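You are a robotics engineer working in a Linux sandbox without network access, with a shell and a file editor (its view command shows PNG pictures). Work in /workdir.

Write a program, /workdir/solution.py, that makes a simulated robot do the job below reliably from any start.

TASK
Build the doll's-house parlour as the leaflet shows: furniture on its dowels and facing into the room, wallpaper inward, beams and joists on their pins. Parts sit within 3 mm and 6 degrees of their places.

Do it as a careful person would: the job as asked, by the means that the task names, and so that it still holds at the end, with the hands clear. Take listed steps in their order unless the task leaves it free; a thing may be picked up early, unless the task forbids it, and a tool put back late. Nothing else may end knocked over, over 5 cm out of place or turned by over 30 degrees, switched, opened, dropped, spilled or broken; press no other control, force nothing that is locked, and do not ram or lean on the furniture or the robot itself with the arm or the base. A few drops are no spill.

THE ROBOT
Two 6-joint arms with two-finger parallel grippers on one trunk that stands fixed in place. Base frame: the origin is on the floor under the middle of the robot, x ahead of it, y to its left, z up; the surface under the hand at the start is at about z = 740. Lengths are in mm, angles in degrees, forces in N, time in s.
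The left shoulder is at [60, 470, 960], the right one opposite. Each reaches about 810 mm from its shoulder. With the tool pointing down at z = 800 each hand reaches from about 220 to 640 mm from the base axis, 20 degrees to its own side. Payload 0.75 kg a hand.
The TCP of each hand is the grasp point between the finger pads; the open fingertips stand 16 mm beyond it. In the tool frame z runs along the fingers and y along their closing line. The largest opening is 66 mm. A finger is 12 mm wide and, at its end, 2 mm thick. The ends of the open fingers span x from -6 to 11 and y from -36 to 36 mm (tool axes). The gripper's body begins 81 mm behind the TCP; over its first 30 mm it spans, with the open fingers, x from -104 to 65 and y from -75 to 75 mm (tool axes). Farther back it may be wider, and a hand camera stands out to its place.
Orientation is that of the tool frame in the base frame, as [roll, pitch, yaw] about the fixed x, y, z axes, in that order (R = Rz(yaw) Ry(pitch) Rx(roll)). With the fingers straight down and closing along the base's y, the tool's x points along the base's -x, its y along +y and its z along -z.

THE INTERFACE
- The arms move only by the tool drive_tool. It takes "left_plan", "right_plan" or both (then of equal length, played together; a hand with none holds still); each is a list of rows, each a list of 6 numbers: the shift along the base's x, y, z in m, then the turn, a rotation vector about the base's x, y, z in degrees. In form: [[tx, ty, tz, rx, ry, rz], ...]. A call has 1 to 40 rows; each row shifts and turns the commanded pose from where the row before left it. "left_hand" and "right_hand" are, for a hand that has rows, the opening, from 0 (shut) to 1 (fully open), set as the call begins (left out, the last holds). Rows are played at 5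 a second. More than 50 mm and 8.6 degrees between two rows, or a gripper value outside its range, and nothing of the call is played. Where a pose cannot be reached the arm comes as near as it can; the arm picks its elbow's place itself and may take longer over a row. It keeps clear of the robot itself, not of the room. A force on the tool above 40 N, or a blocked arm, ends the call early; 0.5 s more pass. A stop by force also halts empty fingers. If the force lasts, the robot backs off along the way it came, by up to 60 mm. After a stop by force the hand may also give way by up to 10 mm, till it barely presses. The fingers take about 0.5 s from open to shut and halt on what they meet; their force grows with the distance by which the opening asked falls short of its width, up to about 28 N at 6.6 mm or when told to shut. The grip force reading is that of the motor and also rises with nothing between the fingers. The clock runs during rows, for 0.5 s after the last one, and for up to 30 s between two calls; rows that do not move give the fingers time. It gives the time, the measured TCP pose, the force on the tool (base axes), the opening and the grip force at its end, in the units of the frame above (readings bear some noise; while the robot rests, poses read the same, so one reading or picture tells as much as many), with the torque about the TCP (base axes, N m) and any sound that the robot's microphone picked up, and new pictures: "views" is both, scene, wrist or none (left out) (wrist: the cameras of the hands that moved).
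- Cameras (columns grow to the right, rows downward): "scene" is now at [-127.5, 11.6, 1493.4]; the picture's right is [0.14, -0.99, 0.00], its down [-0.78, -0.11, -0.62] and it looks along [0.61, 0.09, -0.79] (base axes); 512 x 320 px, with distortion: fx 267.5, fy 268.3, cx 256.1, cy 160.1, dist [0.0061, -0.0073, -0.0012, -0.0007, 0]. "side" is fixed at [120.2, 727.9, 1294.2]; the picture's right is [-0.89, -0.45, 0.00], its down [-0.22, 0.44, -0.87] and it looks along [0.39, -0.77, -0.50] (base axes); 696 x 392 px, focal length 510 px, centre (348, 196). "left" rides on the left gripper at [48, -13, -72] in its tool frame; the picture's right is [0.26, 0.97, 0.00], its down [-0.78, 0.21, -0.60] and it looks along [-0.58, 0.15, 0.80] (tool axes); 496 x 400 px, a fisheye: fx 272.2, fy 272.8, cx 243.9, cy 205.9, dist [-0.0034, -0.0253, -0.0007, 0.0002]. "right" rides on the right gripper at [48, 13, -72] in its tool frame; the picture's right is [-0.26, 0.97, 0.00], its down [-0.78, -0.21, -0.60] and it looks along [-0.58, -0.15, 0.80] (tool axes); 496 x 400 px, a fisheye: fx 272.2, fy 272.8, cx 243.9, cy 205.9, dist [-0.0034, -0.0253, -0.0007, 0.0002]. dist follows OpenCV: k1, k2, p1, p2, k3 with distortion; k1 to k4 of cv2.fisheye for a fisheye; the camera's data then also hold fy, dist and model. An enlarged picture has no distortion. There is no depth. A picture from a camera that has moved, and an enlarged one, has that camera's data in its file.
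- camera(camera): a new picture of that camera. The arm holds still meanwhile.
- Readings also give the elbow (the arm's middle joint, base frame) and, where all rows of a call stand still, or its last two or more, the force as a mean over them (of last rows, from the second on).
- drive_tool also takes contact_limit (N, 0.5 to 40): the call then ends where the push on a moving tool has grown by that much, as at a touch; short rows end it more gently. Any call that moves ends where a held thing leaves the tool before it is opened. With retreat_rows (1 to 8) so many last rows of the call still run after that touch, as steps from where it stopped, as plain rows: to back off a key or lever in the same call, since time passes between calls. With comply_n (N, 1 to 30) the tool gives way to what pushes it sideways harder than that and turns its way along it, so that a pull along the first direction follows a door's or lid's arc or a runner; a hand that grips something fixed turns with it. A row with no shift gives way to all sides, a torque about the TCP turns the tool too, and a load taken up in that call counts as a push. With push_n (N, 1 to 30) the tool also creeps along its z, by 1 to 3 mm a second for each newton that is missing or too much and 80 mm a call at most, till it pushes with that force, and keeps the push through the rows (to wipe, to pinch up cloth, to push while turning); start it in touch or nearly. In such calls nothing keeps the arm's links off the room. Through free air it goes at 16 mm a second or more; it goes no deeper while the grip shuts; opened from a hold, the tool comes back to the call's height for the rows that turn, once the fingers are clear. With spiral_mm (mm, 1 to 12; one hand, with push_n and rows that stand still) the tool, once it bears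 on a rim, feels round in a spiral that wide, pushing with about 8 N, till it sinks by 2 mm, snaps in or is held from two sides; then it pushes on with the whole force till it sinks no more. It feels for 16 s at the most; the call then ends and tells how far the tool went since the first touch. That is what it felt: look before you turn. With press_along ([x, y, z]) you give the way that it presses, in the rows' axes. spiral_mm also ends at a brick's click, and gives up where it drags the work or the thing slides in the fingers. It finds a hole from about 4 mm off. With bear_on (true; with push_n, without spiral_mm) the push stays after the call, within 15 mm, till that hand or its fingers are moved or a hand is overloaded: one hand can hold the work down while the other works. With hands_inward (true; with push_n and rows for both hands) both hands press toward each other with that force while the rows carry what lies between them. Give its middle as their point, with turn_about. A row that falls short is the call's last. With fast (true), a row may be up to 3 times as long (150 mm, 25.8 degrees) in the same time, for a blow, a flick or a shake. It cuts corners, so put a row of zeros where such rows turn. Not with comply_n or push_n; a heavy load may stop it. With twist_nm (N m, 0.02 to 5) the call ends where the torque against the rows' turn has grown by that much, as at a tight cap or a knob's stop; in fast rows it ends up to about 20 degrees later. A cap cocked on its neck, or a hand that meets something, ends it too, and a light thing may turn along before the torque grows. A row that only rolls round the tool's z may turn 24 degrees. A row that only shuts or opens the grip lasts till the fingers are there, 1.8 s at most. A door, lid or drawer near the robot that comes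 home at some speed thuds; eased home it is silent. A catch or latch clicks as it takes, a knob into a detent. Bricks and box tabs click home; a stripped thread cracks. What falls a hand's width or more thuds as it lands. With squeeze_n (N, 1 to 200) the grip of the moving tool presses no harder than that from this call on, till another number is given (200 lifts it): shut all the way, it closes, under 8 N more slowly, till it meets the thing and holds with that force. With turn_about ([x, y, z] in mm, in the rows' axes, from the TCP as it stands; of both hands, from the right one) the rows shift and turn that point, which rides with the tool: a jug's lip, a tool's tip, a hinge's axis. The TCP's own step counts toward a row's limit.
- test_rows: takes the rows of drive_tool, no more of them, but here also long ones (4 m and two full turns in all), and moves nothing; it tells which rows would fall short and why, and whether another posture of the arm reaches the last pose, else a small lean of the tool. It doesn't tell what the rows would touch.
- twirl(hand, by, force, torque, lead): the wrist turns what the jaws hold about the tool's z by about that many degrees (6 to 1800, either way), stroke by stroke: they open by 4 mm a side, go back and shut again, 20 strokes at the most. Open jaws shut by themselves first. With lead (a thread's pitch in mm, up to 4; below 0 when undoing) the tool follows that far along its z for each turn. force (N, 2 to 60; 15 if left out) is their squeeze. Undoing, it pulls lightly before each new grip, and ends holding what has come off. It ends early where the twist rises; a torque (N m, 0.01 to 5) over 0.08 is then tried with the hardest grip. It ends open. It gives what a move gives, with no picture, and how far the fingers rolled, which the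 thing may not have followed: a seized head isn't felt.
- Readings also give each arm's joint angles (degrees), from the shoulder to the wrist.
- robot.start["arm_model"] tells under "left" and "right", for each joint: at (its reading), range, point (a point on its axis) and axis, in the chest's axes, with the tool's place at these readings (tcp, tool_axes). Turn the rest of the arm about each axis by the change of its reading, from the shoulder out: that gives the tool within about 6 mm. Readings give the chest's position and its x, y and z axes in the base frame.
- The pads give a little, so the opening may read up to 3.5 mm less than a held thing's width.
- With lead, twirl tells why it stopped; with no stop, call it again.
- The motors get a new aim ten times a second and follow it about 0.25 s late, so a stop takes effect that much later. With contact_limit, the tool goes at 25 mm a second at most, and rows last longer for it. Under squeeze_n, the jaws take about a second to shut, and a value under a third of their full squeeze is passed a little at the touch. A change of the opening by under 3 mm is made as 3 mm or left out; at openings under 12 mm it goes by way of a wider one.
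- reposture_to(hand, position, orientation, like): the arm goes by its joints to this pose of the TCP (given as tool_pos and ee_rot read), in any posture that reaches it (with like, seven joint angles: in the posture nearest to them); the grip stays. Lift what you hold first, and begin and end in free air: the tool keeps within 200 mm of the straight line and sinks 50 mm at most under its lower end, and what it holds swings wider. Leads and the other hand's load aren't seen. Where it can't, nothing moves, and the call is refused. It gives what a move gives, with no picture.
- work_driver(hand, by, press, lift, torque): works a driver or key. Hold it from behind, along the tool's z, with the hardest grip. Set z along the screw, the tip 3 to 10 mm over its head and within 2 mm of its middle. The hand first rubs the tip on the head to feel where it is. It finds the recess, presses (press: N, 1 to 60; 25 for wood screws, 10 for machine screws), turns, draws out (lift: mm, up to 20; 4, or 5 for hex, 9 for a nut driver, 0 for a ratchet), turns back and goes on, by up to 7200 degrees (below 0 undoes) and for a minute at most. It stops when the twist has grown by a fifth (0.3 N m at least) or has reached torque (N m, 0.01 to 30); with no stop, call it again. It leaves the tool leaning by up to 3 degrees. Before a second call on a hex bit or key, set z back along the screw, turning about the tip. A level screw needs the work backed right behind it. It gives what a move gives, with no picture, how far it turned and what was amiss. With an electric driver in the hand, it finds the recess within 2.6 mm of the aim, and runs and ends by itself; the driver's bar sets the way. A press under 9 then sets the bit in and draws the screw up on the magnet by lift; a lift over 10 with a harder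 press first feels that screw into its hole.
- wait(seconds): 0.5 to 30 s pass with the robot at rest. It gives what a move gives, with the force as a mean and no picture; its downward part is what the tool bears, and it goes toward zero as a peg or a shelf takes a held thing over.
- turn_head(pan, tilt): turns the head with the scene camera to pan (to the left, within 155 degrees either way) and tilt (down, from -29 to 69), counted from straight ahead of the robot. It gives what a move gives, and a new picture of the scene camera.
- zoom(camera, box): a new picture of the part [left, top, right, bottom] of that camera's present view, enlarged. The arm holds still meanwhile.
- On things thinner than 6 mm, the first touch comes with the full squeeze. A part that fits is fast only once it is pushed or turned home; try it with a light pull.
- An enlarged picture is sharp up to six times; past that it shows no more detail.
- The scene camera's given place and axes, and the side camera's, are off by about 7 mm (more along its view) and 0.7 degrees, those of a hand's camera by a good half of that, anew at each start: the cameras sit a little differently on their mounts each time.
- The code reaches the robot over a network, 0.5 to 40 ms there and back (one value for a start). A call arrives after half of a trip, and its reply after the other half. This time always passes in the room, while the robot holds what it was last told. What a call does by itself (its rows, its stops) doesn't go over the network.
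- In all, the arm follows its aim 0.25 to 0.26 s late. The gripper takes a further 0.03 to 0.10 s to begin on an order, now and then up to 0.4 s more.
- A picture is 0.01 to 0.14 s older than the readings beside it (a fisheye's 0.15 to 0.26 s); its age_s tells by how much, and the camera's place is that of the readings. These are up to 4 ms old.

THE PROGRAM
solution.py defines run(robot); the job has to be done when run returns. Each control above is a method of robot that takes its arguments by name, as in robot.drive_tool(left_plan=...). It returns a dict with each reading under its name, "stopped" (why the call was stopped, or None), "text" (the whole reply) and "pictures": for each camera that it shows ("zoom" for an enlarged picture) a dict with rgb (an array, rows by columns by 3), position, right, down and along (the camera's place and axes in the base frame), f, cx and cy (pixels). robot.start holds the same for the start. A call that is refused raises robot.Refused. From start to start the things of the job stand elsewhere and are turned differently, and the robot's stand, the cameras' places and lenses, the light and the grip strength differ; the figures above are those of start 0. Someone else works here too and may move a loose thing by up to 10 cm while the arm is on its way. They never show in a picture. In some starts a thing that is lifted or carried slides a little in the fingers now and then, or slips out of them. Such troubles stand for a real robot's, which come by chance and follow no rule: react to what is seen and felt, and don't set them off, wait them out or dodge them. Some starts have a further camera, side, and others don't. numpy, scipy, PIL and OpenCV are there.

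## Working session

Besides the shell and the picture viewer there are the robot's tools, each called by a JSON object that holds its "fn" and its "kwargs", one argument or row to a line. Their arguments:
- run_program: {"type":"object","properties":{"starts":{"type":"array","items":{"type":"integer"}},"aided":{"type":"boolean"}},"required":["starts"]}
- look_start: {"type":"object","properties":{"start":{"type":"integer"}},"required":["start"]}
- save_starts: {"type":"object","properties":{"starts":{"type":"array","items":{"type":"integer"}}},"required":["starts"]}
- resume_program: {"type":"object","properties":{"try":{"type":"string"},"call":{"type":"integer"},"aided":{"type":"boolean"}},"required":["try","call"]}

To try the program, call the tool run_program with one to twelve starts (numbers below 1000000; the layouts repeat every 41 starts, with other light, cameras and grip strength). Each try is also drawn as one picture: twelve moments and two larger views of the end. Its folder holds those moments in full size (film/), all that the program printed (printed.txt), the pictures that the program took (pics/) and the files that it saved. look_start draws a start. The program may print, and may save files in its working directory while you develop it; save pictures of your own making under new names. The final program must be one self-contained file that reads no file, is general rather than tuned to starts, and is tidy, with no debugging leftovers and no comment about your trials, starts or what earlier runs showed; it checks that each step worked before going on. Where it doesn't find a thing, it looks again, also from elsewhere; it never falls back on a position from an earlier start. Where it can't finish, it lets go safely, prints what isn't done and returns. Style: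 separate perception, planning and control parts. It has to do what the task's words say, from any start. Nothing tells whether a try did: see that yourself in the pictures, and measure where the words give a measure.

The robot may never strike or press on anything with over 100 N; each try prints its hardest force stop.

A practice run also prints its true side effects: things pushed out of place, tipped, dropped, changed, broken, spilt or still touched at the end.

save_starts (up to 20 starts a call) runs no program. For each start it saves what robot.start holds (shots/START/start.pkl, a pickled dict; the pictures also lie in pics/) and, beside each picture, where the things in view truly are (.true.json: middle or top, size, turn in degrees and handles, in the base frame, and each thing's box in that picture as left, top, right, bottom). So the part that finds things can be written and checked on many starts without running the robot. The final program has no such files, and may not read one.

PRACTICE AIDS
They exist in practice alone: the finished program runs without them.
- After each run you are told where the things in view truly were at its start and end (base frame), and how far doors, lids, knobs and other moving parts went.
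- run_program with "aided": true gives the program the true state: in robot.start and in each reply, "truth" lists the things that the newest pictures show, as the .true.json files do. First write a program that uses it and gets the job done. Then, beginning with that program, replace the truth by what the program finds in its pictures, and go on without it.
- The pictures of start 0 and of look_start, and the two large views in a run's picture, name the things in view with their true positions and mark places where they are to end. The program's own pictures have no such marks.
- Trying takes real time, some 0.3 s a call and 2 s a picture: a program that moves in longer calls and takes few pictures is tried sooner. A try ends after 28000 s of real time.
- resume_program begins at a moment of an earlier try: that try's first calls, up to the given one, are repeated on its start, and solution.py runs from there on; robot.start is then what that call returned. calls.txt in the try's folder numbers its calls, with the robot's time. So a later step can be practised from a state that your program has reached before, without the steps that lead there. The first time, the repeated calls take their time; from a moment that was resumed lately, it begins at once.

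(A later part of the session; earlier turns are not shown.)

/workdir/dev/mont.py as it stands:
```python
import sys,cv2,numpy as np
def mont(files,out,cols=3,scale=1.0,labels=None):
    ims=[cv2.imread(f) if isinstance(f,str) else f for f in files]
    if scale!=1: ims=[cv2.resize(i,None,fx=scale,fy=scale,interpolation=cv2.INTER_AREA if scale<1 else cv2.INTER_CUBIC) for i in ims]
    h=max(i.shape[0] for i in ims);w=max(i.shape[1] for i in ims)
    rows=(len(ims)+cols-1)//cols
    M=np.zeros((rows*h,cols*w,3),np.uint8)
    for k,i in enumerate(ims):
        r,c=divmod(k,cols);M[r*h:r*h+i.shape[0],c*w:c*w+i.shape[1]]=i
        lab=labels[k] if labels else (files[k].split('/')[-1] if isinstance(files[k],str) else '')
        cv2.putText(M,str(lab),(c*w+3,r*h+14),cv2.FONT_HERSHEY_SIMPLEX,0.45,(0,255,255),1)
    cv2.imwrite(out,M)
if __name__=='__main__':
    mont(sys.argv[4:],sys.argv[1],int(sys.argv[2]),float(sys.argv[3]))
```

{"fn": "resume_program", "kwargs": {
  "try": "038_start56",
  "call": 104
}}

```text
start 56: the program ran to its end; ended at 173 s after 5 calls; force stops 0; side effects: none; picture: runs/039_start56/film.png
truly, at the start (base frame, mm): model fireplace middle [433.0, -143.0, 776.0], turned 121.0 degrees; model dresser middle [482.0, -313.0, 789.0], turned -131.0 degrees; model longcase clock middle [468.0, -432.0, 792.0], turned -90.0 degrees; round model table middle [388.0, -217.0, 766.0], turned -85.0 degrees; model armchair middle [384.0, -389.0, 772.0], turned -76.0 degrees; slotted corner post middle [415.0, 270.0, 819.0], turned -90.0 degrees; slotted corner post middle [415.0, 218.0, 819.0], turned -90.0 degrees; slotted corner post middle [415.0, 166.0, 819.0], turned -90.0 degrees; slotted corner post middle [415.0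, 114.0, 819.0], turned -90.0 degrees; long wall panel middle [656.0, 192.0, 804.0], turned -90.0 degrees; window wall panel middle [587.0, 192.0, 804.0], turned -90.0 degrees; door wall panel middle [513.0, 192.0, 804.0], turned -90.0 degrees; long ceiling beam middle [662.0, -355.0, 767.0], turned -90.0 degrees; pale ceiling joist middle [566.0, -356.0, 762.0], turned -90.0 degrees; long ceiling beam middle [614.0, -355.0, 767.0], turned -90.0 degrees; pale ceiling joist middle [524.0, -355.0, 762.0], turned -90.0 degrees
truly, at the end (base frame, mm): model fireplace middle [612.0, -80.0, 794.0], turned -90.0 degrees; model dresser middle [683.0, -18.0, 763.0], turned -90.0 degrees; model longcase clock middle [468.0, -432.0, 792.0], turned -90.0 degrees; round model table middle [388.0, -217.0, 766.0], turned -85.0 degrees; model armchair middle [384.0, -389.0, 772.0], turned -76.0 degrees; slotted corner post middle [415.0, 270.0, 819.0], turned -90.0 degrees; slotted corner post middle [415.0, 218.0, 819.0], turned -90.0 degrees; slotted corner post middle [415.0, 166.0, 819.0], turned -90.0 degrees; slotted corner post middle [415.0, 114.0, 819.0], turned -90.0 degrees; long wall panel middle [656.0, 192.0, 804.0], turned -90.0 degrees; window wall panel middle [587.0, 192.0, 804.0], turned -90.0 degrees; door wall panel middle [513.0, 192.0, 804.0], turned -90.0 degrees; long ceiling beam middle [662.0, -355.0, 767.0], turned -90.0 degrees; pale ceiling joist middle [566.0, -356.0, 762.0], turned -90.0 degrees; long ceiling beam middle [614.0, -355.0, 767.0], turned -90.0 degrees; pale ceiling joist middle [524.0, -355.0, 762.0], turned -90.0 degrees
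171.4 [608.4, -9.8, 849.2] [179.5, -43.8, 15.5] [45.7, 64.7, 0.0, 33.1, -29.4, 46.6, -136.1] [2.4, 2.4, 0.2] 53.8
172.9 [608.3, -9.8, 848.8] [179.4, -43.8, 15.6] [45.7, 64.7, 0.0, 33.1, -29.4, 46.6, -136.1] [1.6, 2.0, 0.4] 53.8
```

```bash
cd /workdir/runs/039_start56/pics; ls; for f in *right.json; do cat $f | cut -c1-160; echo; done; f=$(ls *.png | head -6); python3 /workdir/dev/mont.py /workdir/v/a.png 3 1.1 ../../038_start56/pics/122_right.png ../../038_start56/pics/124_left.png ../../038_start56/pics/123_zoom.png $(ls *right.png | head -1) $(ls *left.png | head -1); sed -n '/^def dresser/,/^def /p;/"dresser"/,+12p' /workdir/src/10_models.py | head -40
```

```text
129_right.json
129_right.png
130_left.json
130_left.png
132_right.json
132_right.png
133_left.json
133_left.png
{"position": [595.4, -25.1, 935.0], "right": [0.0736, -0.9826, -0.1708], "down": [-0.9928, -0.0559, -0.106], "along": [0.0946, 0.1773, -0.9796], "f": 272.2, "cx

{"position": [595.4, -25.1, 934.6], "right": [0.0736, -0.9827, -0.1704], "down": [-0.9928, -0.056, -0.1056], "along": [0.0942, 0.1769, -0.9797], "f": 272.2, "cx

def dresser_shape():
    return Shape([box(both(23), both(8.9), (0, 36.1), PALE), box(both(23), (-1.8, 8.9), (36.1, 76.2), PALE),
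                  box(both(23), (-4.85, 8.9), (76.2, 78.9), PALE),
                  box(both(22.9), (-1.82, -1.8), (36.1, 76.2), (125, 115, 75), 0.3)]
                 + [dial(x, -1.82, z, 5, WHITE) for x in (-14.5, 0, 14.5) for z in (47.5, 66)])


def clock_shape():
    "fireplace": fireplace_shape(), "dresser": dresser_shape(), "clock": clock_shape(),
    "armchair": armchair_shape(), "table": table_shape(), "post": post_shape(),
    "long wall": wall_shape(94.35, (232, 222, 128), [(17.8, (61.9, 87.6), 1.5, (200, 165, 65), 0.5),
                                                    (15.3, (64.4, 85.1), 1.52, (135, 175, 155), 0.4)]),
    "door wall": wall_shape(59.25, (215, 166, 152), [(18.8, (0.1, 82.5), 0.5, (102, 88, 62), 1)]),
    "window wall": wall_shape(59.25, (134, 177, 135), [(21.9, (34.2, 89.8), 1.5, WHITE, 1),
                                                      (18.9, (37.7, 86.3), 1.52, (125, 170, 195), 0.4)]),
    "beam": beam_shape(), "joist": joist_shape(), "post rack": POST_RACK.shape, "rails": RAILS.shape}

TURNS = {"table": 24, "post": 4, "beam": 2, "joist": 2}
SYMMETRIES = {kind: np.array([upright(0, 0, 0, 360 * k / TURNS.get(kind, 1)) for k in range(TURNS.get(kind, 1))])
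              for kind in SHAPES}
```

View /workdir/v/a.png

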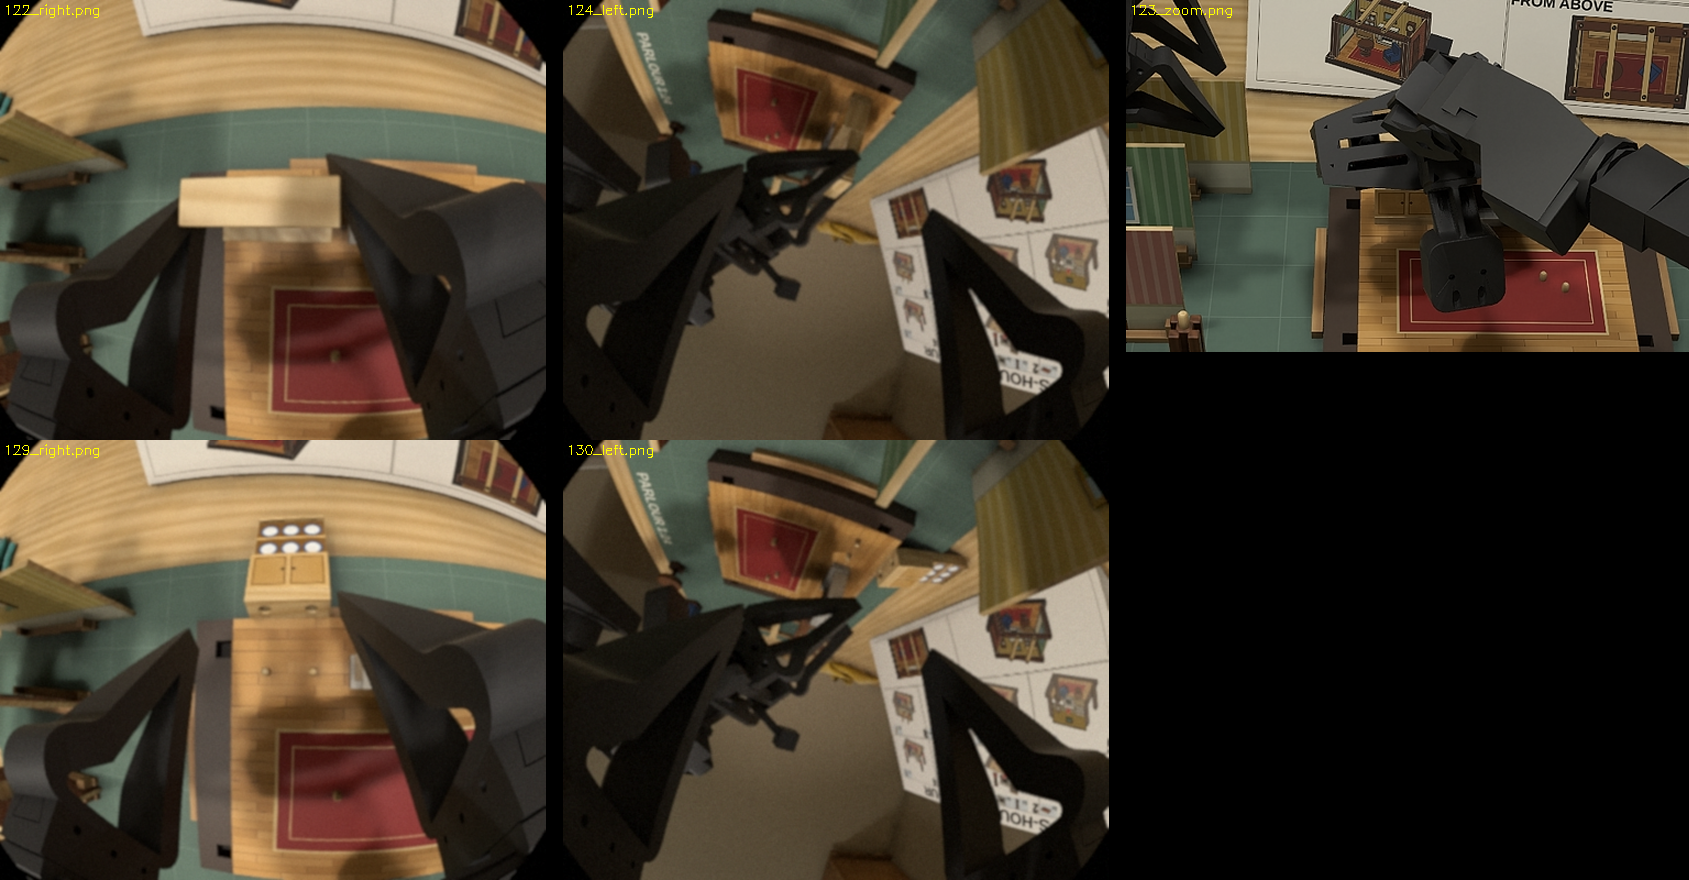

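```bash
cd /workdir && ls && wc -l src/*.py && cat src/42_moves.py
```

```text
build.sh
dev
pics
runs
shots
solution.py
src
start0
v
   188 src/00_head.py
   177 src/10_models.py
   105 src/15_arm.py
   345 src/20_vision.py
    82 src/22_reckon.py
   107 src/23_world.py
    34 src/24_kit.py
   188 src/25_search.py
   130 src/26_eyes.py
   131 src/27_finder.py
   150 src/30_paths.py
   155 src/31_grasps.py
   341 src/33_plans.py
   144 src/40_hand.py
   105 src/42_moves.py
   270 src/44_job.py
    65 src/45_slide.py
   206 src/46_build.py
  2923 total


# ======================================================================================
# Control: moves in the kit frame
# ======================================================================================

def rest_pose(side):
    """Where a hand waits, in the base frame: out to its side, pointing down."""
    return pose((330, 480 * side, 1040), np.diag([-1.0, 1, -1]))


class Mover:
    def __init__(self, world, planner, eyes):
        self.world, self.planner, self.eyes = world, planner, eyes

    def _readings(self, hand, tools):
        return [self.world.reckoning.readings(hand.side, tool) for tool in tools]

    def _route(self, hand, tool, opening=None):
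        """Tool poses, one a row, that lead round all obstacles, and their clearances; or None."""
        space = self.planner.space(hand, opening=max(hand.opening, opening or 0))
        goal = space.joints(tool)
        if not space.reaches(goal, -1) or space.clearance(goal)[0] < 0.5:
            return None
        found = space.route(space.joints(self.world.tool(hand)), goal)
        if found is None:
            return None
        way, clear = found
        rows = np.r_[0, np.cumsum(np.maximum(space.strides(way) / pace_for(clear[1:]), np.abs(np.diff(way, axis=0)).max(1) / 9))]
        marks = np.linspace(0, rows[-1], int(rows[-1]) + 2)[1:]
        return space.tools(np.array([np.interp(marks, rows, joint) for joint in way.T]).T), np.interp(marks, rows, clear)

    def travel(self, hand, tool, opening=None, look=False, check=None):
        """Take a hand to a pose. The other hand makes way if it has to.

        Before narrows, and before the end if there is a check to make of the view, it stops to look.
        """
        route, other = self._route(hand, tool, opening), self.world.other(hand)
        if route is None and not self.resting(other):
            self.rest(other)
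            route = self._route(hand, tool, opening)
        if route is None:
            raise Trouble(f"no clear way for the {hand.name} hand")
        way, clear = route
        roomy = np.flatnonzero((clear > 17) & (np.linalg.norm(way[:, :3, 3] - tool[:3, 3], axis=1) > (45 if check else 0)))
        if len(roomy) > 3 and (check or clear[roomy[-1]:].min() < 12) and hand in self.eyes.mounts:
            view = self.eyes.from_hand(hand, hand.follow(self._readings(hand, way[:roomy[-1] + 1]), opening=opening, look=True))
            way = way[roomy[-1] + 1:]
            if check:
                check(view)
        return hand.follow(self._readings(hand, way), opening=opening, look=look)

    def resting(self, hand):
        return np.linalg.norm(gap(hand.read_tool, rest_pose(hand.side))) < 30

    def rest(self, hand):
        """Take an empty hand out to its side, if it has a clear way there."""
        if not self.world.load(hand) and not self.resting(hand):
            route = self._route(hand, inverse(self.world.reckoning.kit) @ rest_pose(hand.side))
            if route:
                hand.follow(self._readings(hand, route[0]))

    def make_way(self):
        for hand in 2 * self.world.hands:
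            self.rest(hand)

    def glide(self, hand, *tools, step=5, press=0.0, **options):
        """Go straight from pose to pose, by step mm a row, and then bear down by press mm."""
        way = []
        for start, stop in zip((self.world.tool(hand), *tools), tools):
            count = 1 + int(np.linalg.norm(gap(start, stop) * (1, 1, 1, 2, 2, 2)) / step)
            way += [blend(start, stop, (k + 1) / count) for k in range(count)]
        depths = np.arange(press, 0, -2.5)[::-1]
        return hand.follow(self._readings(hand, way + way[-1:] * len(depths)), press=np.pad(depths, (len(way), 0)), **options)

    def carry(self, part, at, **options):
        """Glide so that a held part comes to a pose."""
        return self.glide(part.holder, at @ part.hold.grasp, **options)

    def centre(self, part, at, tolerance, **options):
        """Small moves end a little at random, so repeat them till a held part lies over a pose."""
        for _ in range(4):
            if np.linalg.norm(gap(at, part.pose)[:2]) > tolerance:
                self.carry(part, at, **options)

    def circle(self, part, at, radii):
        """Lead a held part twice round a pose, in a level spiral between two radii, and bear down meanwhile."""
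        offsets = [radius * turn(45 * k * Z)[0] for k, radius in enumerate(np.linspace(*radii, 16))] + [0 * Z]
        part.holder.follow(self._readings(part.holder, [shifted(at, by) @ part.hold.grasp for by in offsets]), press=5)

    @staticmethod
    def open_to(hand, opening, look=False):
        return hand.follow([], opening=opening, settle=4, look=look)

    def shut(self, hold):
        """Shut the fingers of a hold. Returns whether something of the right width is between them."""
        for _ in range(2):
            self.open_to(hold.hand, 0)
        return max(hold.width - 5, 0.8) < hold.hand.opening < hold.width + 4.5

    def release(self, *holds):
        """Take the spring out of the arms, and open their fingers."""
        drive({hold.hand: [hold.hand.q] for hold in holds}, free=False, settle=0)
        for hold in holds:
            self.open_to(hold.hand, max(hold.opening - 7, hold.hand.opening + 7))
```

```bash
cd /workdir && cat src/40_hand.py
```

```text
# ======================================================================================
# Control: one arm
# ======================================================================================

class Trouble(Exception):
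    """A step did not go as planned."""


# Besides troubles, a fit or a hull may fail on a picture or a pose that makes no sense.
MISHAPS = (Trouble, ValueError, IndexError, ArithmeticError, RuntimeError, cv2.error)
STILL = [0.0] * 6


class Hand:
    """Drives one arm, making up for its joints' sag and friction."""

    SOFTNESS = np.array([1, 1, 1, 2.5, 1.5, 1.5])

    def __init__(self, link, name):
        self.link, self.name, self.side = link, name, SIDES[name]
        self.command, self.heading = None, np.zeros(6)
        self.slack = np.zeros((6, 2))
        self.slack_doubt = np.tile(np.diag([0.15, 0.07]) ** 2, (6, 1, 1))
        self.read(link.robot.start)

    def read(self, reply):
        """Take the joint angles, refined by the finer reading of the tool's pose."""
        q = np.delete(np.array(reply[self.name + "_joint angles"], float), 2)
        self.read_tool = pose(reply[self.name + "_tool_pos"], Rotation.from_euler(
            "xyz", reply[self.name + "_ee_rot"], degrees=True).as_matrix())
        weight = np.array([12, 12, 12, 20, 20, 20])
        J = joint_motions(self.side, q, self.read_tool[:3, 3]) * weight[:, None]
        miss = gap(forward(self.side, q), self.read_tool) * weight
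        self.q = q + np.linalg.solve(J.T @ J + 20 ** 2 * np.eye(6), J.T @ miss)
        self.opening, self.pinching = float(reply[self.name + "_opening"]), reply[self.name + "_gripper_force"] > 5

    def _lead(self, q, heading):
        """How far the command has to lie beyond each joint to keep it moving that way (0: to rest)."""
        levers = gravity_levers(self.side, q)
        sag = levers @ (1.0, 0.55, 0.2) + levers[:, 2] * (0, 0, 0, 0.3, 0.1, 0)
        friction = np.array([0.34, 0.05 + 0.57 * abs(sag[1]), 0.33, 0.13, 0.13, 0.28])
        return -sag + heading * (friction + self.slack[:, 1])

    def _pressing(self, q):
        """The change of the command, for each mm of depth, by which a blocked tool presses straight down."""
        levers = joint_motions(self.side, q, forward(self.side, q)[:3, 3])[2]
        return -self.SOFTNESS * levers / (self.SOFTNESS @ levers ** 2)

    def learn(self, start, goal):
        """Update the estimates of the command and of the friction by how far a move fell short."""
        miss, travel = (goal - self.q) * (np.abs(self.q - start) > 0.04), np.linalg.norm(self.q - start)
        self.slack_doubt[:, 0, 0] += (0.002 * min(travel, 60)) ** 2 + 0.02 ** 2
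        self.slack_doubt[:, 1, 1] += (0.0006 * min(travel, 60)) ** 2
        h = np.c_[np.ones(6), self.heading] * np.abs(self.heading)[:, None]
        ph = np.einsum("jab,jb->ja", self.slack_doubt, h)
        gain = ph / ((ph * h).sum(1) + 0.08 ** 2)[:, None]
        self.slack_doubt -= gain[:, :, None] * ph[:, None]
        self.slack[:, 1] = np.clip(self.slack[:, 1] + gain[:, 1] * miss, -0.12, 0.3)
        self.command = forward(self.side, backward(self.side, self.command) - gain[:, 0] * miss)

    def lose_track(self):
        self.command = forward(self.side, self.q + self._lead(self.q, 0))
        self.slack_doubt[:, 0, 0] += 0.5 ** 2

    def _rows_to(self, goal):
        """Rows that take the command to a pose, in the steps of 0.1 mm and 0.01 degrees that the robot takes."""
        step, rows = gap(self.command, goal), []
        for left in range(int(max(np.linalg.norm(step[:3]) / 49, np.linalg.norm(step[3:]) / 8.5)) + 1, 0, -1):
            step = gap(self.command, goal) / left
            shift, angle = step[:3].round(1), step[3:].round(2)
            self.command = pose(self.command[:3, 3] + shift, turn(angle) @ self.command[:3, :3])
            rows.append([*(shift / 1000).round(4).tolist(), *angle.tolist()])
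        return rows

    def swing_to(self, q):
        """Go by the joints, through free air, to a known command."""
        goal = forward(self.side, q + self._lead(q, 0))
        self.link.call("reposture_to", hand=self.name, position=goal[:3, 3].tolist(), like=np.insert(q, 2, 0).tolist(),
                       orientation=Rotation.from_matrix(goal[:3, :3]).as_euler("xyz", degrees=True).tolist())
        self.command = goal

    def rows_along(self, postures, press, settle):
        """Rows that play postures (as readings), one a row, bearing down by the depths in press."""
        if self.command is None:
            self.lose_track()
        commands, self.heading, anchor = [], np.zeros(6), self.q
        for index, q in enumerate(postures):
            ahead = postures[min(index + 2, len(postures) - 1)] - anchor
            self.heading = np.where(np.abs(ahead) > (0.02, 0.04, 0.04, 0.05, 0.05, 0.1), np.sign(ahead), self.heading)
            self.heading = np.where(np.abs(q - anchor) > 0.1, np.sign(q - anchor), self.heading)
            anchor = np.where(self.heading * (q - anchor) > 0, q, anchor)
            commands.append(q + self._lead(q, self.heading))
        if not commands:
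            return [STILL] * settle
        commands += [commands[-1]] * settle + [postures[-1] + self._lead(postures[-1], 0)]
        depths = np.pad(press + np.zeros(len(postures)), (0, settle + 1), "edge")
        return [row for q in commands + np.outer(depths, self._pressing(postures[-1])) for row in self._rows_to(forward(self.side, q))]

    def follow(self, postures, **options):
        return drive({self: postures}, **options)


def drive(ways, free=True, press=0.0, settle=2, opening=None, look=False, **options):
    """Lead one hand, or both together, along their postures. Free says that nothing is expected to touch."""
    starts, link = {hand: hand.q for hand in ways}, next(iter(ways)).link
    plans = {hand.name + "_plan": hand.rows_along(way, press, settle) for hand, way in ways.items()}
    count, free = max(map(len, plans.values())), free and not np.any(press)
    if opening is not None:
        options.update({hand.name + "_hand": float(np.clip(opening / FULL_OPENING, 0, 1)) for hand in ways})
    for chunk in np.array_split(np.arange(count), (count + 39) // 40):
        rows = {key: [plan[k] if k < len(plan) else STILL for k in chunk] for key, plan in plans.items()}
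        reply = link.call("drive_tool", views="wrist" if look and chunk[-1] == count - 1 else "none", **rows, **options)
        astray = [hand for hand in ways if reply["stopped"] or f"{hand.name} hand out of reach" in reply["text"]]
        for hand in astray:
            free = False
            hand.lose_track()
        if reply["stopped"]:
            raise Trouble(reply["stopped"])
        for hand in astray:
            if len(ways[hand]) and np.linalg.norm(gap(hand.read_tool, forward(hand.side, ways[hand][-1]))) > 8:
                raise Trouble(f"the {hand.name} arm fell short")
    for hand, way in ways.items():
        if free and len(way):
            hand.learn(starts[hand], way[-1])
    return reply


class Link:
    """The robot, and the latest of its readings."""

    def __init__(self, robot):
        self.robot, self.listeners = robot, []

    def call(self, control, **arguments):
        try:
            reply = getattr(self.robot, control)(**arguments)
        except self.robot.Refused as refusal:
            raise Trouble(f"{control} was refused: {refusal}") from None
        if "left_tool_pos" in reply:
            for listener in self.listeners:
                listener(reply)
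        return reply
```

```bash
cd /workdir && cat src/44_job.py src/45_slide.py
```

```text
# ======================================================================================
# Control: handling one part
# ======================================================================================

class Handler:
    """Picks a part up, passes it from hand to hand and sets it, checking each stage by sight."""

    # How a part may have slid in the fingers, as (angle, drop): the likely ways, and the others.
    SLIDES = ([(0, 0), (-13, 2), (13, 2), (0, 7), (-13, 7), (13, 7)],
              [(0, 16), (0, 26), *itertools.product((-28, 28, -44, 44, -62, 62), (0, 12))])

    def __init__(self, world, planner, eyes, finder, mover):
        self.world, self.planner, self.eyes, self.finder, self.mover = world, planner, eyes, finder, mover

    def _lose(self, part):
        self.world.forget(part)
        return Trouble(f"the {part.name} is not where it was")

    def _head_view(self, part):
        return self.eyes.from_head(part.corners)

    def _in_fingers(self, part, at, slide):
        """Covariance of a held part's pose, given how far it may have slid along the pads."""
        tool = self.world.tool(part.holder)
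        axes = np.kron(np.eye(2), tool[:3, :3])
        local = spread_of((slide, 0.65, slide), (1.3, 1.5 * slide, 1.3))
        return repivot(axes @ local @ axes.T, apply(tool, PAD), apply(at, part.shape.middle))

    def _rolled(self, part):
        """The poses of a part that was held by two edges, and has rolled so that the pads bear on its faces."""
        closing, pads = part.hold.grasp[:3, 1], apply(part.hold.grasp, PAD)
        skew = np.degrees(np.arctan2(closing[1], closing[0])) % 90
        if not 8 < skew < 82 or abs(closing[2]) > 0.5 or part.hold.hand.opening > part.hold.width - 3:
            return []
        return [part.pose @ motion(np.r_[0, 0, 0, angle * Z], pads) for angle in (skew, skew - 90)]

    def watch(self, part, reply=None, helped=False, extra=()):
        """Measure how a part lies in the fingers, maybe with the help of the other hand's camera. Returns the views."""
        hand = part.holder
        if not part.hold.gripping:
            raise Trouble(f"the {part.name} has slipped from the fingers")
        views = [self.eyes.from_hand(hand, reply), self._head_view(part), *extra]
        if helped:
            views.append(self.eyes.from_hand(self.world.other(hand)))
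        tool, thoughts = self.world.tool(hand), [part.pose] + self._rolled(part)
        closing, pads = tool[:3, 1], apply(tool, PAD)
        for slides in self.SLIDES:
            rivals = [motion(np.r_[drop * (closing[2] * closing - Z), angle * closing], pads) @ thought
                      for angle, drop in slides for thought in thoughts]
            sighting = self.finder.locate(part, views, self._in_fingers(part, part.pose, 0.9),
                                          [(at, self._in_fingers(part, at, 3.5)) for at in rivals], slides is self.SLIDES[-1])
            if sighting.clear:
                break
        if sighting.absent:
            raise Trouble(f"the {part.name} does not show in the {hand.name} hand")
        if hand.opening < part.hold.width - 4.5:
            part.hold.width = hand.opening + 1
        return views

    def _check_approach(self, part, view):
        """Make sure that a part and its neighbours are still where they were, before the fingers go among them."""
        near = [p for p in self.world.loose() if np.linalg.norm(p.middle - part.middle) < 130 + p.shape.radius]
        gone = self.finder.gone(near, [view, self.eyes.from_head(np.vstack([p.corners for p in near]))])
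        for moved_part in gone:
            self.world.forget(moved_part)
        if gone:
            raise Trouble(f"the {gone[0].name} has been moved")

    def _close_on(self, part, hold):
        """Bring the open fingers round a part, by sight, and shut them."""
        hand, mover, grasp, planned = hold.hand, self.mover, hold.grasp, part.pose
        reply = mover.travel(hand, part.pose @ grasp @ pose(-STAND_OFF * Z), hold.opening, look=True,
                             check=None if part.holder else lambda view: self._check_approach(part, view))
        views = [self.eyes.from_hand(hand, reply)]
        if part.holder:
            doubt = spread_of(2.5, 2.5)
            self.watch(part, extra=views)
        else:
            doubt = STANDING
            if self.finder.locate(part, views + [self._head_view(part)], doubt, flips=True).absent:
                raise self._lose(part)
        if np.linalg.norm(gap(planned @ grasp, part.pose @ grasp) * (1, 1, 1, 0.7, 0.7, 0.7)) > 11:
            raise Trouble(f"the {part.name} lies otherwise than was thought")
        for back, share in ((14, 0.3), *[(0, 0.15)] * 4):
            self.finder.locate(part, [self.eyes.from_hand(hand, mover.glide(hand, part.pose @ grasp @ pose(-back * Z), look=True))], doubt * share)
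            reached = inverse(part.pose) @ self.world.tool(hand)
            off = apply(inverse(grasp) @ reached, PAD) - PAD
            loss = weakness_of(part.name, (reached @ pose(-off[1] * Y))[None], hold.width)[0] - hold.weakness
            if (np.abs(off) < (1.8, 1.3, 1.8)).all() and loss < 2:
                break
        if abs(off[1]) < 5 and loss < 3 and mover.shut(hold):
            return
        self.planner.failures[hand].append(part.pose @ hold.grasp)
        mover.open_to(hand, hold.opening)
        mover.glide(hand, self.world.tool(hand) @ pose(-STAND_OFF * Z))
        raise Trouble(f"the fingers missed the {part.name}")

    def _take(self, part, hold):
        """Shut the fingers on a part, and reckon that the pads square and centre it."""
        self._close_on(part, hold)
        grip = inverse(self.world.tool(hold.hand)) @ part.pose
        square = motion(np.r_[0, 0, 0, np.degrees(np.cross(grip[:3, :3] @ hold.grasp[:3, 1], Y))], PAD) @ grip
        grip = shifted(square, -apply(square, apply(hold.grasp, PAD))[1] * Y)
        part.hold = Hold(hold.hand, inverse(grip), hold.width, hold.weakness)
        self.world.refresh()

    def pick(self, part, hold):
        """Take a part and lift it clear."""
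        rise = max(self.planner.way_out(part), LIFT)
        self._take(part, hold)
        low, high = (shifted(self.world.tool(hold.hand), up * Z) for up in (rise - 14, rise))
        self.watch(part, self.mover.glide(hold.hand, low, high @ pose(-4 * Z), step=4, free=False, look=True))

    def pass_over(self, part, hold, meeting):
        giver = part.hold
        self.mover.travel(giver.hand, meeting @ giver.grasp)
        self._take(part, hold)
        self.mover.open_to(giver.hand, giver.opening - 4)
        self.mover.glide(giver.hand, self.world.tool(giver.hand) @ pose(-45 * Z), step=7)
        self.watch(part, helped=True)
        self.mover.rest(giver.hand)

    def lift_out(self, part):
        """Raise a held part clear of whatever it is in."""
        start, rise = part.pose, self.planner.way_out(part)
        for left in np.arange(0, rise, 20)[::-1]:
            self.mover.carry(part, shifted(start, (rise - left) * Z), free=False)

    def _hover(self, part, place):
        """Bring a held part over its place, and see how it lies in the fingers. Returns its Landing and the views."""
        for _ in range(3):
            landing = self.planner.landing(part, place)
            if landing is None:
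                break
            hover = landing.at(place.entry + HOVER + 8)
            views = self.watch(part, self.mover.travel(part.holder, hover @ part.hold.grasp, look=True))
            if difference(part.name, part.pose, hover) < 5:
                return landing, views
        raise Trouble(f"the {part.name} has shifted in the fingers")

    def _let_go(self, part, rest):
        """Open the fingers and draw them back. Returns what the hand then sees."""
        hand = part.holder
        self.mover.release(part.hold)
        tool, part.hold, part.pose = self.world.tool(hand), None, rest
        reply = self.mover.glide(hand, shifted(tool, Z) @ pose(-14 * Z), shifted(tool, 4 * Z) @ pose(-36 * Z), look=True)
        return self.eyes.from_hand(hand, reply)

    def put_down(self, part, place):
        landing, _ = self._hover(part, place)
        self.mover.carry(part, landing.seat, step=4, press=3)
        if self.finder.locate(part, [self._let_go(part, landing.seat), self._head_view(part)], STANDING).absent:
            raise self._lose(part)

    def lay_aside(self, part):
        """Stand a held wall in its rack again; or else lower a held part, turned as it is, onto a free spot of the mat."""
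        for place in self.planner.rack_places(part)[:1]:
            with contextlib.suppress(Trouble):
                self.fit(part, place)
            self.world.unseat(part)
        rest = self.planner.free_spot(part) if part.holder else None
        if rest is not None:
            self.mover.travel(part.holder, shifted(rest, 15 * Z) @ part.hold.grasp)
            self.mover.carry(part, rest, step=4, press=2)
            self._let_go(part, rest)

    def _post_watcher(self, part, place, landing, views):
        """Send the free hand to where its camera best shows a held part's foot over its place."""
        watcher = self.world.other(part.holder)
        tools = [landing.at(height) @ part.hold.grasp @ pose(-back * Z)
                 for height, back in ((landing.early, 0), (landing.early, 30), (place.entry, 0))]
        vantages = self.planner.vantages(watcher, apply(landing.at(place.entry + 12), (0, 0, part.shape.low[2])), tools)
        if vantages:
            self.mover.travel(watcher, self.eyes.best_vantage(watcher, vantages, part, views), FULL_OPENING)

    def _engage(self, part, landing):
        """Centre a part just over what takes it, and feel it in. Returns whether it has sunk.

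        Posts tip over with whatever rubs their tops, so a wall can only be tried straight.
        """
        mover, entry = self.mover, landing.entry

        def sunk():
            return landing.height_of(part) < entry - min(entry / 2, 4)

        hover = landing.at(entry + HOVER)
        self.watch(part, mover.carry(part, hover, look=True), helped=True)
        if difference(part.name, part.pose, hover) > 9:
            raise Trouble(f"the {part.name} has shifted in the fingers")
        mover.centre(part, landing.at(entry + HOVER - 1), 0.8)
        mover.carry(part, landing.at(entry - 2), step=3, press=5.5)
        for radii in ((0.8, 3), (3, 5.5)):
            if not sunk() and part.name not in WALLS:
                mover.circle(part, landing.at(entry - 2), radii)
        return sunk()

    def _lower(self, part, landing):
        """Lower an engaged part by stages, and wriggle it where it sticks. Returns whether it is seen to be down."""
        mover, stalls = self.mover, 0

        def astray(limit):
            goal = landing.at(landing.height_of(part))
            return np.linalg.norm(apply(goal, part.feet) - apply(part.pose, part.feet), axis=1).max() > limit

        for stage in itertools.count():
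            aim = max(landing.height_of(part) - (14 if stage else 8), landing.early)
            limit = aim + (4 if aim else 2)
            mover.carry(part, landing.at(aim), free=False, press=0 if aim else 3 + 3 * stalls)
            if not stage or aim == landing.early or landing.height_of(part) > limit:
                self.watch(part, helped=True)
            stuck = landing.height_of(part) > limit
            stalls += stuck
            if astray(7.5) or stalls == 3:
                return False
            if stuck:
                mover.circle(part, landing.at(landing.height_of(part) - 1), (0.8, 3))
            elif aim == landing.early:
                mover.centre(part, landing.at(landing.height_of(part)), 1.5, free=False)
                return not astray(5.5)

    def fit(self, part, place):
        landing, views = self._hover(part, place)
        self._post_watcher(part, place, landing, views)
        self.watch(part, helped=True)
        grasp = part.hold.grasp
        for _ in range(8 if part.name in WALLS else 4):
            if self._engage(part, landing) and self._lower(part, landing):
                break
            self.lift_out(part)
            if np.linalg.norm(gap(grasp, part.hold.grasp)) > 9:
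                raise Trouble(f"the {part.name} has shifted in the fingers")
        else:
            self.planner.failures[part.holder].append(landing.seat @ part.hold.grasp)
            raise Trouble(f"the {part.name} does not go in")
        watcher = self.world.other(part.holder)
        views = [self._let_go(part, landing.seat), self.eyes.from_hand(watcher), self._head_view(part)]
        hung = [(shifted(landing.seat, rise * Z), SEATED) for rise in np.arange(6, landing.early + 7, 6)]
        if self.finder.locate(part, views, SEATED, hung, flips=True).absent:
            raise self._lose(part)
        if not place.takes(part):
            raise Trouble(f"the {part.name} does not sit right")

    def inspect(self, part):
        """Measure a part that lies free, with the head and each free hand from its best vantage. Returns a Sighting."""
        world, views = self.world, [self._head_view(part)]
        for hand in world.hands:
            vantages = [] if world.load(hand) else self.planner.vantages(hand, part.middle, [world.tool(world.other(hand))])
            if vantages:
                with contextlib.suppress(Trouble):
                    vantage = self.eyes.best_vantage(hand, vantages, part, views)
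                    views.append(self.eyes.from_hand(hand, self.mover.travel(hand, vantage, FULL_OPENING, look=True)))
                    self.mover.rest(hand)
        return self.finder.locate(part, views, SEATED, [(part.pose, 3 * SEATED + STANDING)])

    def bring(self, part, place, plan):
        for _ in range(9):
            if not part.holder:
                self.pick(part, plan.holds[0])
            elif len(plan.holds) > 1:
                self.pass_over(part, plan.holds[1], plan.meetings[0])
            elif plan.place is not place:
                self.put_down(part, plan.place)
            else:
                return self.fit(part, place)
            plan = self.planner.plan(part, place)
            if plan is None:
                break
        raise Trouble(f"no way to bring the {part.name} to its place")


# ======================================================================================
# Control: sliding the mat
# ======================================================================================

class Slider:
    """Slides the mat over the bench, with one hand on the post rack and one on a rail."""

    def __init__(self, world, planner, eyes, mover):
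        self.world, self.planner, self.eyes, self.mover = world, planner, eyes, mover

    def _way_to(self, draw):
        """The motion that leaves the mat drawn in by some mm from its home, and how far that moves its corners."""
        M = self.world.bench.pose @ pose(-draw * X)
        return M, np.linalg.norm(apply(M, MAT_CORNERS) - MAT_CORNERS, axis=1).max()

    def _take(self, hold):
        hand, mover = hold.hand, self.mover
        self.eyes.from_hand(hand, mover.travel(hand, hold.grasp @ pose(-STAND_OFF * Z), hold.opening, look=True))
        self.eyes.from_hand(hand, mover.glide(hand, hold.grasp @ pose(-14 * Z), look=True))
        for _ in range(3):
            if np.linalg.norm(gap(hold.grasp, self.world.tool(hand))[:3]) > 1.5:
                mover.glide(hand, hold.grasp)
        if not mover.shut(hold):
            self.planner.failures[hand].append(hold.grasp)
            raise Trouble(f"the {hand.name} hand found no hold on the mat")

    def _tow(self, draw):
        """The arms are soft, so their aims run ahead, step by step, till the mat is seen to have arrived."""
        world, hands = self.world, self.world.hands
        aims = [hand.q for hand in hands]
        for _ in range(24):
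            M, left = self._way_to(draw)
            if left < 1.5:
                return
            step, tools = blend(np.eye(4), M, min(0.8, 15 / left)), np.array([world.tool(hand) for hand in hands])
            ways = {hand: np.linspace(aim, aim + world.reckoning.readings(hand.side, step @ tool) - hand.q, 5)[1:]
                    for hand, aim, tool in zip(hands, aims, tools)}
            aims = [way[-1] for way in ways.values()]
            drive(ways, free=False)
            self.eyes.shift_kit(level_motion(tools[:, :3, 3], np.array([world.tool(hand)[:3, 3] for hand in hands])))
            if not self.eyes.follow_kit():
                raise Trouble("the mat does not show where the hands have taken it")
            if any(np.linalg.norm(gap(hand.read_tool, forward(hand.side, aim))[:3]) > 60 for hand, aim in zip(hands, aims)):
                raise Trouble("the mat does not slide")
        raise Trouble("the mat does not come to its place")

    def slide(self, draw):
        M, left = self._way_to(draw)
        if left < 3:
            return
        holds, taken = [self.planner.towing(hand, M) for hand in self.world.hands], []
        if not all(holds):
            raise Trouble("the mat cannot be taken hold of")
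        try:
            for hold in holds:
                taken.append(hold)
                self._take(hold)
            self._tow(draw)
        finally:
            self.mover.release(*taken)
        for hold in holds:
            self.mover.glide(hold.hand, self.world.tool(hold.hand) @ pose(-STAND_OFF * Z))
            self.mover.rest(hold.hand)
```

```bash
cd /workdir && cat src/46_build.py; cat dev/lg.sh; cat build.sh
```

```text
# ======================================================================================
# Control: the job as a whole
# ======================================================================================

def looking(side, x, y, z, heading, tilt):
    """A tool pose in the kit frame, given as for the left hand, that points down and somewhat inward."""
    return pose((x, y * side, z), turn(-heading * side * Z) @ turn(-tilt * Y) @ np.diag([-1.0, 1, -1]))


class Builder:
    """Follows the leaflet step by step, and recovers from what goes wrong."""

    ATTEMPTS = 10
    LOOKOUTS = [(-75, 75, 230, 30, 25), (-130, 250, 230, 0, 15), (-130, 450, 200, 0, 15), (-30, 300, 250, 0, 35),
                (-170, 60, 200, 60, 5), (20, 150, 260, 60, 35)]

    def __init__(self, world, eyes):
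        self.world, self.eyes = world, eyes
        self.planner, self.finder = Planner(world), Finder(world, eyes)
        self.mover = Mover(world, self.planner, eyes)
        self.handler = Handler(world, self.planner, eyes, self.finder, self.mover)
        self.slider = Slider(world, self.planner, eyes, self.mover)

    def _look_from(self, hand, lookout, opening=FULL_OPENING):
        """Take a hand to a lookout, or as near to it from its own side as it can go."""
        for retreat in (0, 50, 100, 150):
            tool = shifted(looking(hand.side, *lookout), retreat * np.array([-0.2, hand.side, 0]))
            if self.planner.comfortable(hand, tool):
                with contextlib.suppress(Trouble):
                    return self.mover.travel(hand, tool, opening, look=True)
        raise Trouble(f"the {hand.name} hand cannot reach its lookout")

    def _warm_up(self, hand):
        """Let a hand see its own fingers and the floor from two sides, to learn its errors."""
        replies = [self._look_from(hand, (-75, 75, 200, 30, 25))]
        replies += [self.mover.open_to(hand, opening, look=True) for opening in (40, 18)]
        self.eyes.calibrate(hand, replies)
        self.eyes.from_hand(hand, replies[-1])
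        with contextlib.suppress(Trouble):
            self.eyes.from_hand(hand, self._look_from(hand, (-100, 130, 210, 70, 35), 50))
        self.mover.rest(hand)

    def prepare(self):
        self.eyes.calibrate_head()
        self.finder.check_slots()
        self.finder.find_missing(self.finder.overview())
        for hand in self.world.hands:
            self._warm_up(hand)
        if self.finder.missing():
            self._seek_by_hand()

    def _seek_by_hand(self):
        for hand in self.world.hands:
            for lookout in self.LOOKOUTS:
                if self.finder.missing() and not self.world.load(hand):
                    with contextlib.suppress(Trouble):
                        self.finder.find_missing([self.eyes.from_hand(hand, self._look_from(hand, lookout))])
            self.mover.make_way()

    def _seek(self):
        """Look for the parts that are missing: with the head, and then with the hands."""
        if self.finder.missing():
            self.finder.check_slots()
            self.finder.find_missing(self.finder.overview())
        if self.finder.missing():
            self._seek_by_hand()

    def _take_stock(self):
        """Forget the parts that the head sees gone. Those that were set get a closer look first."""
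        parts = [part for part in self.world.parts if not part.holder]
        bands = [[part for part in parts if np.clip(round(part.middle[1] / 280), -1, 1) == band] for band in (-1, 0, 1)]
        for group in filter(None, bands):
            for part in self.finder.gone(group, [self.eyes.from_head(np.vstack([p.corners for p in group]))]):
                if not part.place or self.handler.inspect(part).absent:
                    self.world.forget(part)
                elif not part.place.suits(part.pose, 1.3):
                    self.world.unseat(part)

    def _is_filled(self, place):
        """Whether a closer look shows that some part lies in a place after all."""
        for part in self.world.loose():
            if part.name == place.kind and place.suits(part.pose, 3):
                if self.handler.inspect(part).absent:
                    self.world.forget(part)
                elif place.takes(part):
                    return True
        return False

    def _review(self):
        """See what the hands still hold, take them out of the way, and find what has gone astray."""
        self.eyes.follow_kit()
        for part in self.world.held():
            if part.hold.gripping:
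                self.handler.lift_out(part)
            else:
                self.world.forget(part)
        for hand in self.world.hands:
            if hand.pinching and not self.world.load(hand):
                self.mover.open_to(hand, hand.opening + 10)
        self.mover.make_way()
        self._take_stock()
        self._seek()

    def _choose(self, place, step):
        """The best (part, plan) for a place, with an eye to a twin place that is still to be filled."""
        parts = ([part for part in self.world.parts if part.holder and part.name == place.kind]
                 or [part for part in self.world.loose() if part.name == place.kind])
        twins = [other for other in step if other is not place and other.kind == place.kind and not other.part]
        options = []
        for part in parts:
            plan = self.planner.plan(part, place)
            if plan:
                onward = self.planner.plan(parts[part is parts[0]], twins[0]) if len(parts) == 2 == len(twins) + 1 else plan
                options.append((plan.cost + (onward.cost if onward else 40), part, plan))
        if not options:
            raise Trouble(f"no way to bring a {place.kind} to its place" if parts else f"no {place.kind} was found")
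        return min(options, key=lambda option: option[0])[1:]

    def _fill(self, place, step, afresh):
        """One try at a place. A part in the hand is laid aside if it is the wrong one, or to begin afresh."""
        for part in self.world.held():
            if afresh or part.name != place.kind:
                self.handler.lay_aside(part)
                self._review()
        if not self._is_filled(place):
            part, plan = self._choose(place, step)
            self.handler.bring(part, place, plan)

    def _assemble(self, steps):
        """Fill the first open place, again and again, until a last look shows none. Returns whether it came to that."""
        tries = {place: 0 for step in steps for place in step}
        while True:
            try:
                self._review()
            except MISHAPS as mishap:
                print(f"While looking round: {mishap}")
            place, step = next(((place, step) for step in steps for place in step if not place.part), (None, None))
            if place is None or tries[place] >= self.ATTEMPTS:
                return place is None
            tries[place] += 1
            try:
                self._fill(place, step, tries[place] % 3 == 0)
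            except MISHAPS as mishap:
                print(f"At the {place.kind}: {mishap}")

    def _free_hands(self):
        for part in self.world.held():
            with contextlib.suppress(*MISHAPS):
                self.handler.lay_aside(part)

    def _slide(self, draw):
        self._free_hands()
        for attempt in range(0 if self.world.held() else 3):
            try:
                if attempt:
                    self._review()
                return self.slider.slide(draw)
            except MISHAPS as mishap:
                print(f"While sliding the mat: {mishap}")

    def build(self, steps):
        """Furnish the room, raise the rest with the mat drawn near, and look it all over with the mat back home."""
        self._assemble(steps[:2])
        self._slide(self.planner.handy_draw())
        if self._assemble(steps):
            self._slide(0)
            self._assemble(steps)

    def withdraw(self):
        """Set down whatever is still held, leave the mat at home, and take the hands clear."""
        self._slide(0)
        with contextlib.suppress(*MISHAPS):
            self.mover.make_way()


def set_up(robot):
    """Move the arms out of the head's view, and find the kit."""
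    link = Link(robot)
    hands = [Hand(link, name) for name in SIDES]
    link.listeners += [hand.read for hand in hands]
    for hand in hands:
        hand.swing_to(backward(hand.side, rest_pose(hand.side)))
    for pan, tilt in ((0, 46), (0, 54), (-20, 46), (20, 46), (0, 36)):
        view = View(link.call("turn_head", pan=pan, tilt=tilt)["pictures"]["scene"])
        kit = find_kit(view)
        if kit is not None:
            world = World(kit, hands)
            link.listeners.append(world.refresh)
            return Builder(world, Eyes(link, world, view))
    raise Trouble("the kit was not found")


def run(robot):
    steps, builder = leaflet_steps(), None
    try:
        builder = set_up(robot)
        builder.prepare()
        builder.build(steps)
    except MISHAPS as mishap:
        print(f"Stopped: {mishap}")
    if builder:
        builder.withdraw()
    undone = [place.kind for step in steps for place in step if not place.part]
    print("Not in place: " + ", ".join(undone) if undone else "The parlour is built.")
#!/bin/sh
# lg.sh RUN START
cd /workdir; cat runs/$1_start$2/log.txt | cut -c1-190 | grep -v "^  File\|^    ~\|^    r=f" | sed 's/np.float64//g; s/  */ /g; s/\[ /[/g; s/ \]/]/g'
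#!/bin/sh
# build.sh [dev files]: concatenate the sources (and dev add-ons) into solution.py
cd /workdir; cat src/*.py "$@" > solution.py
```

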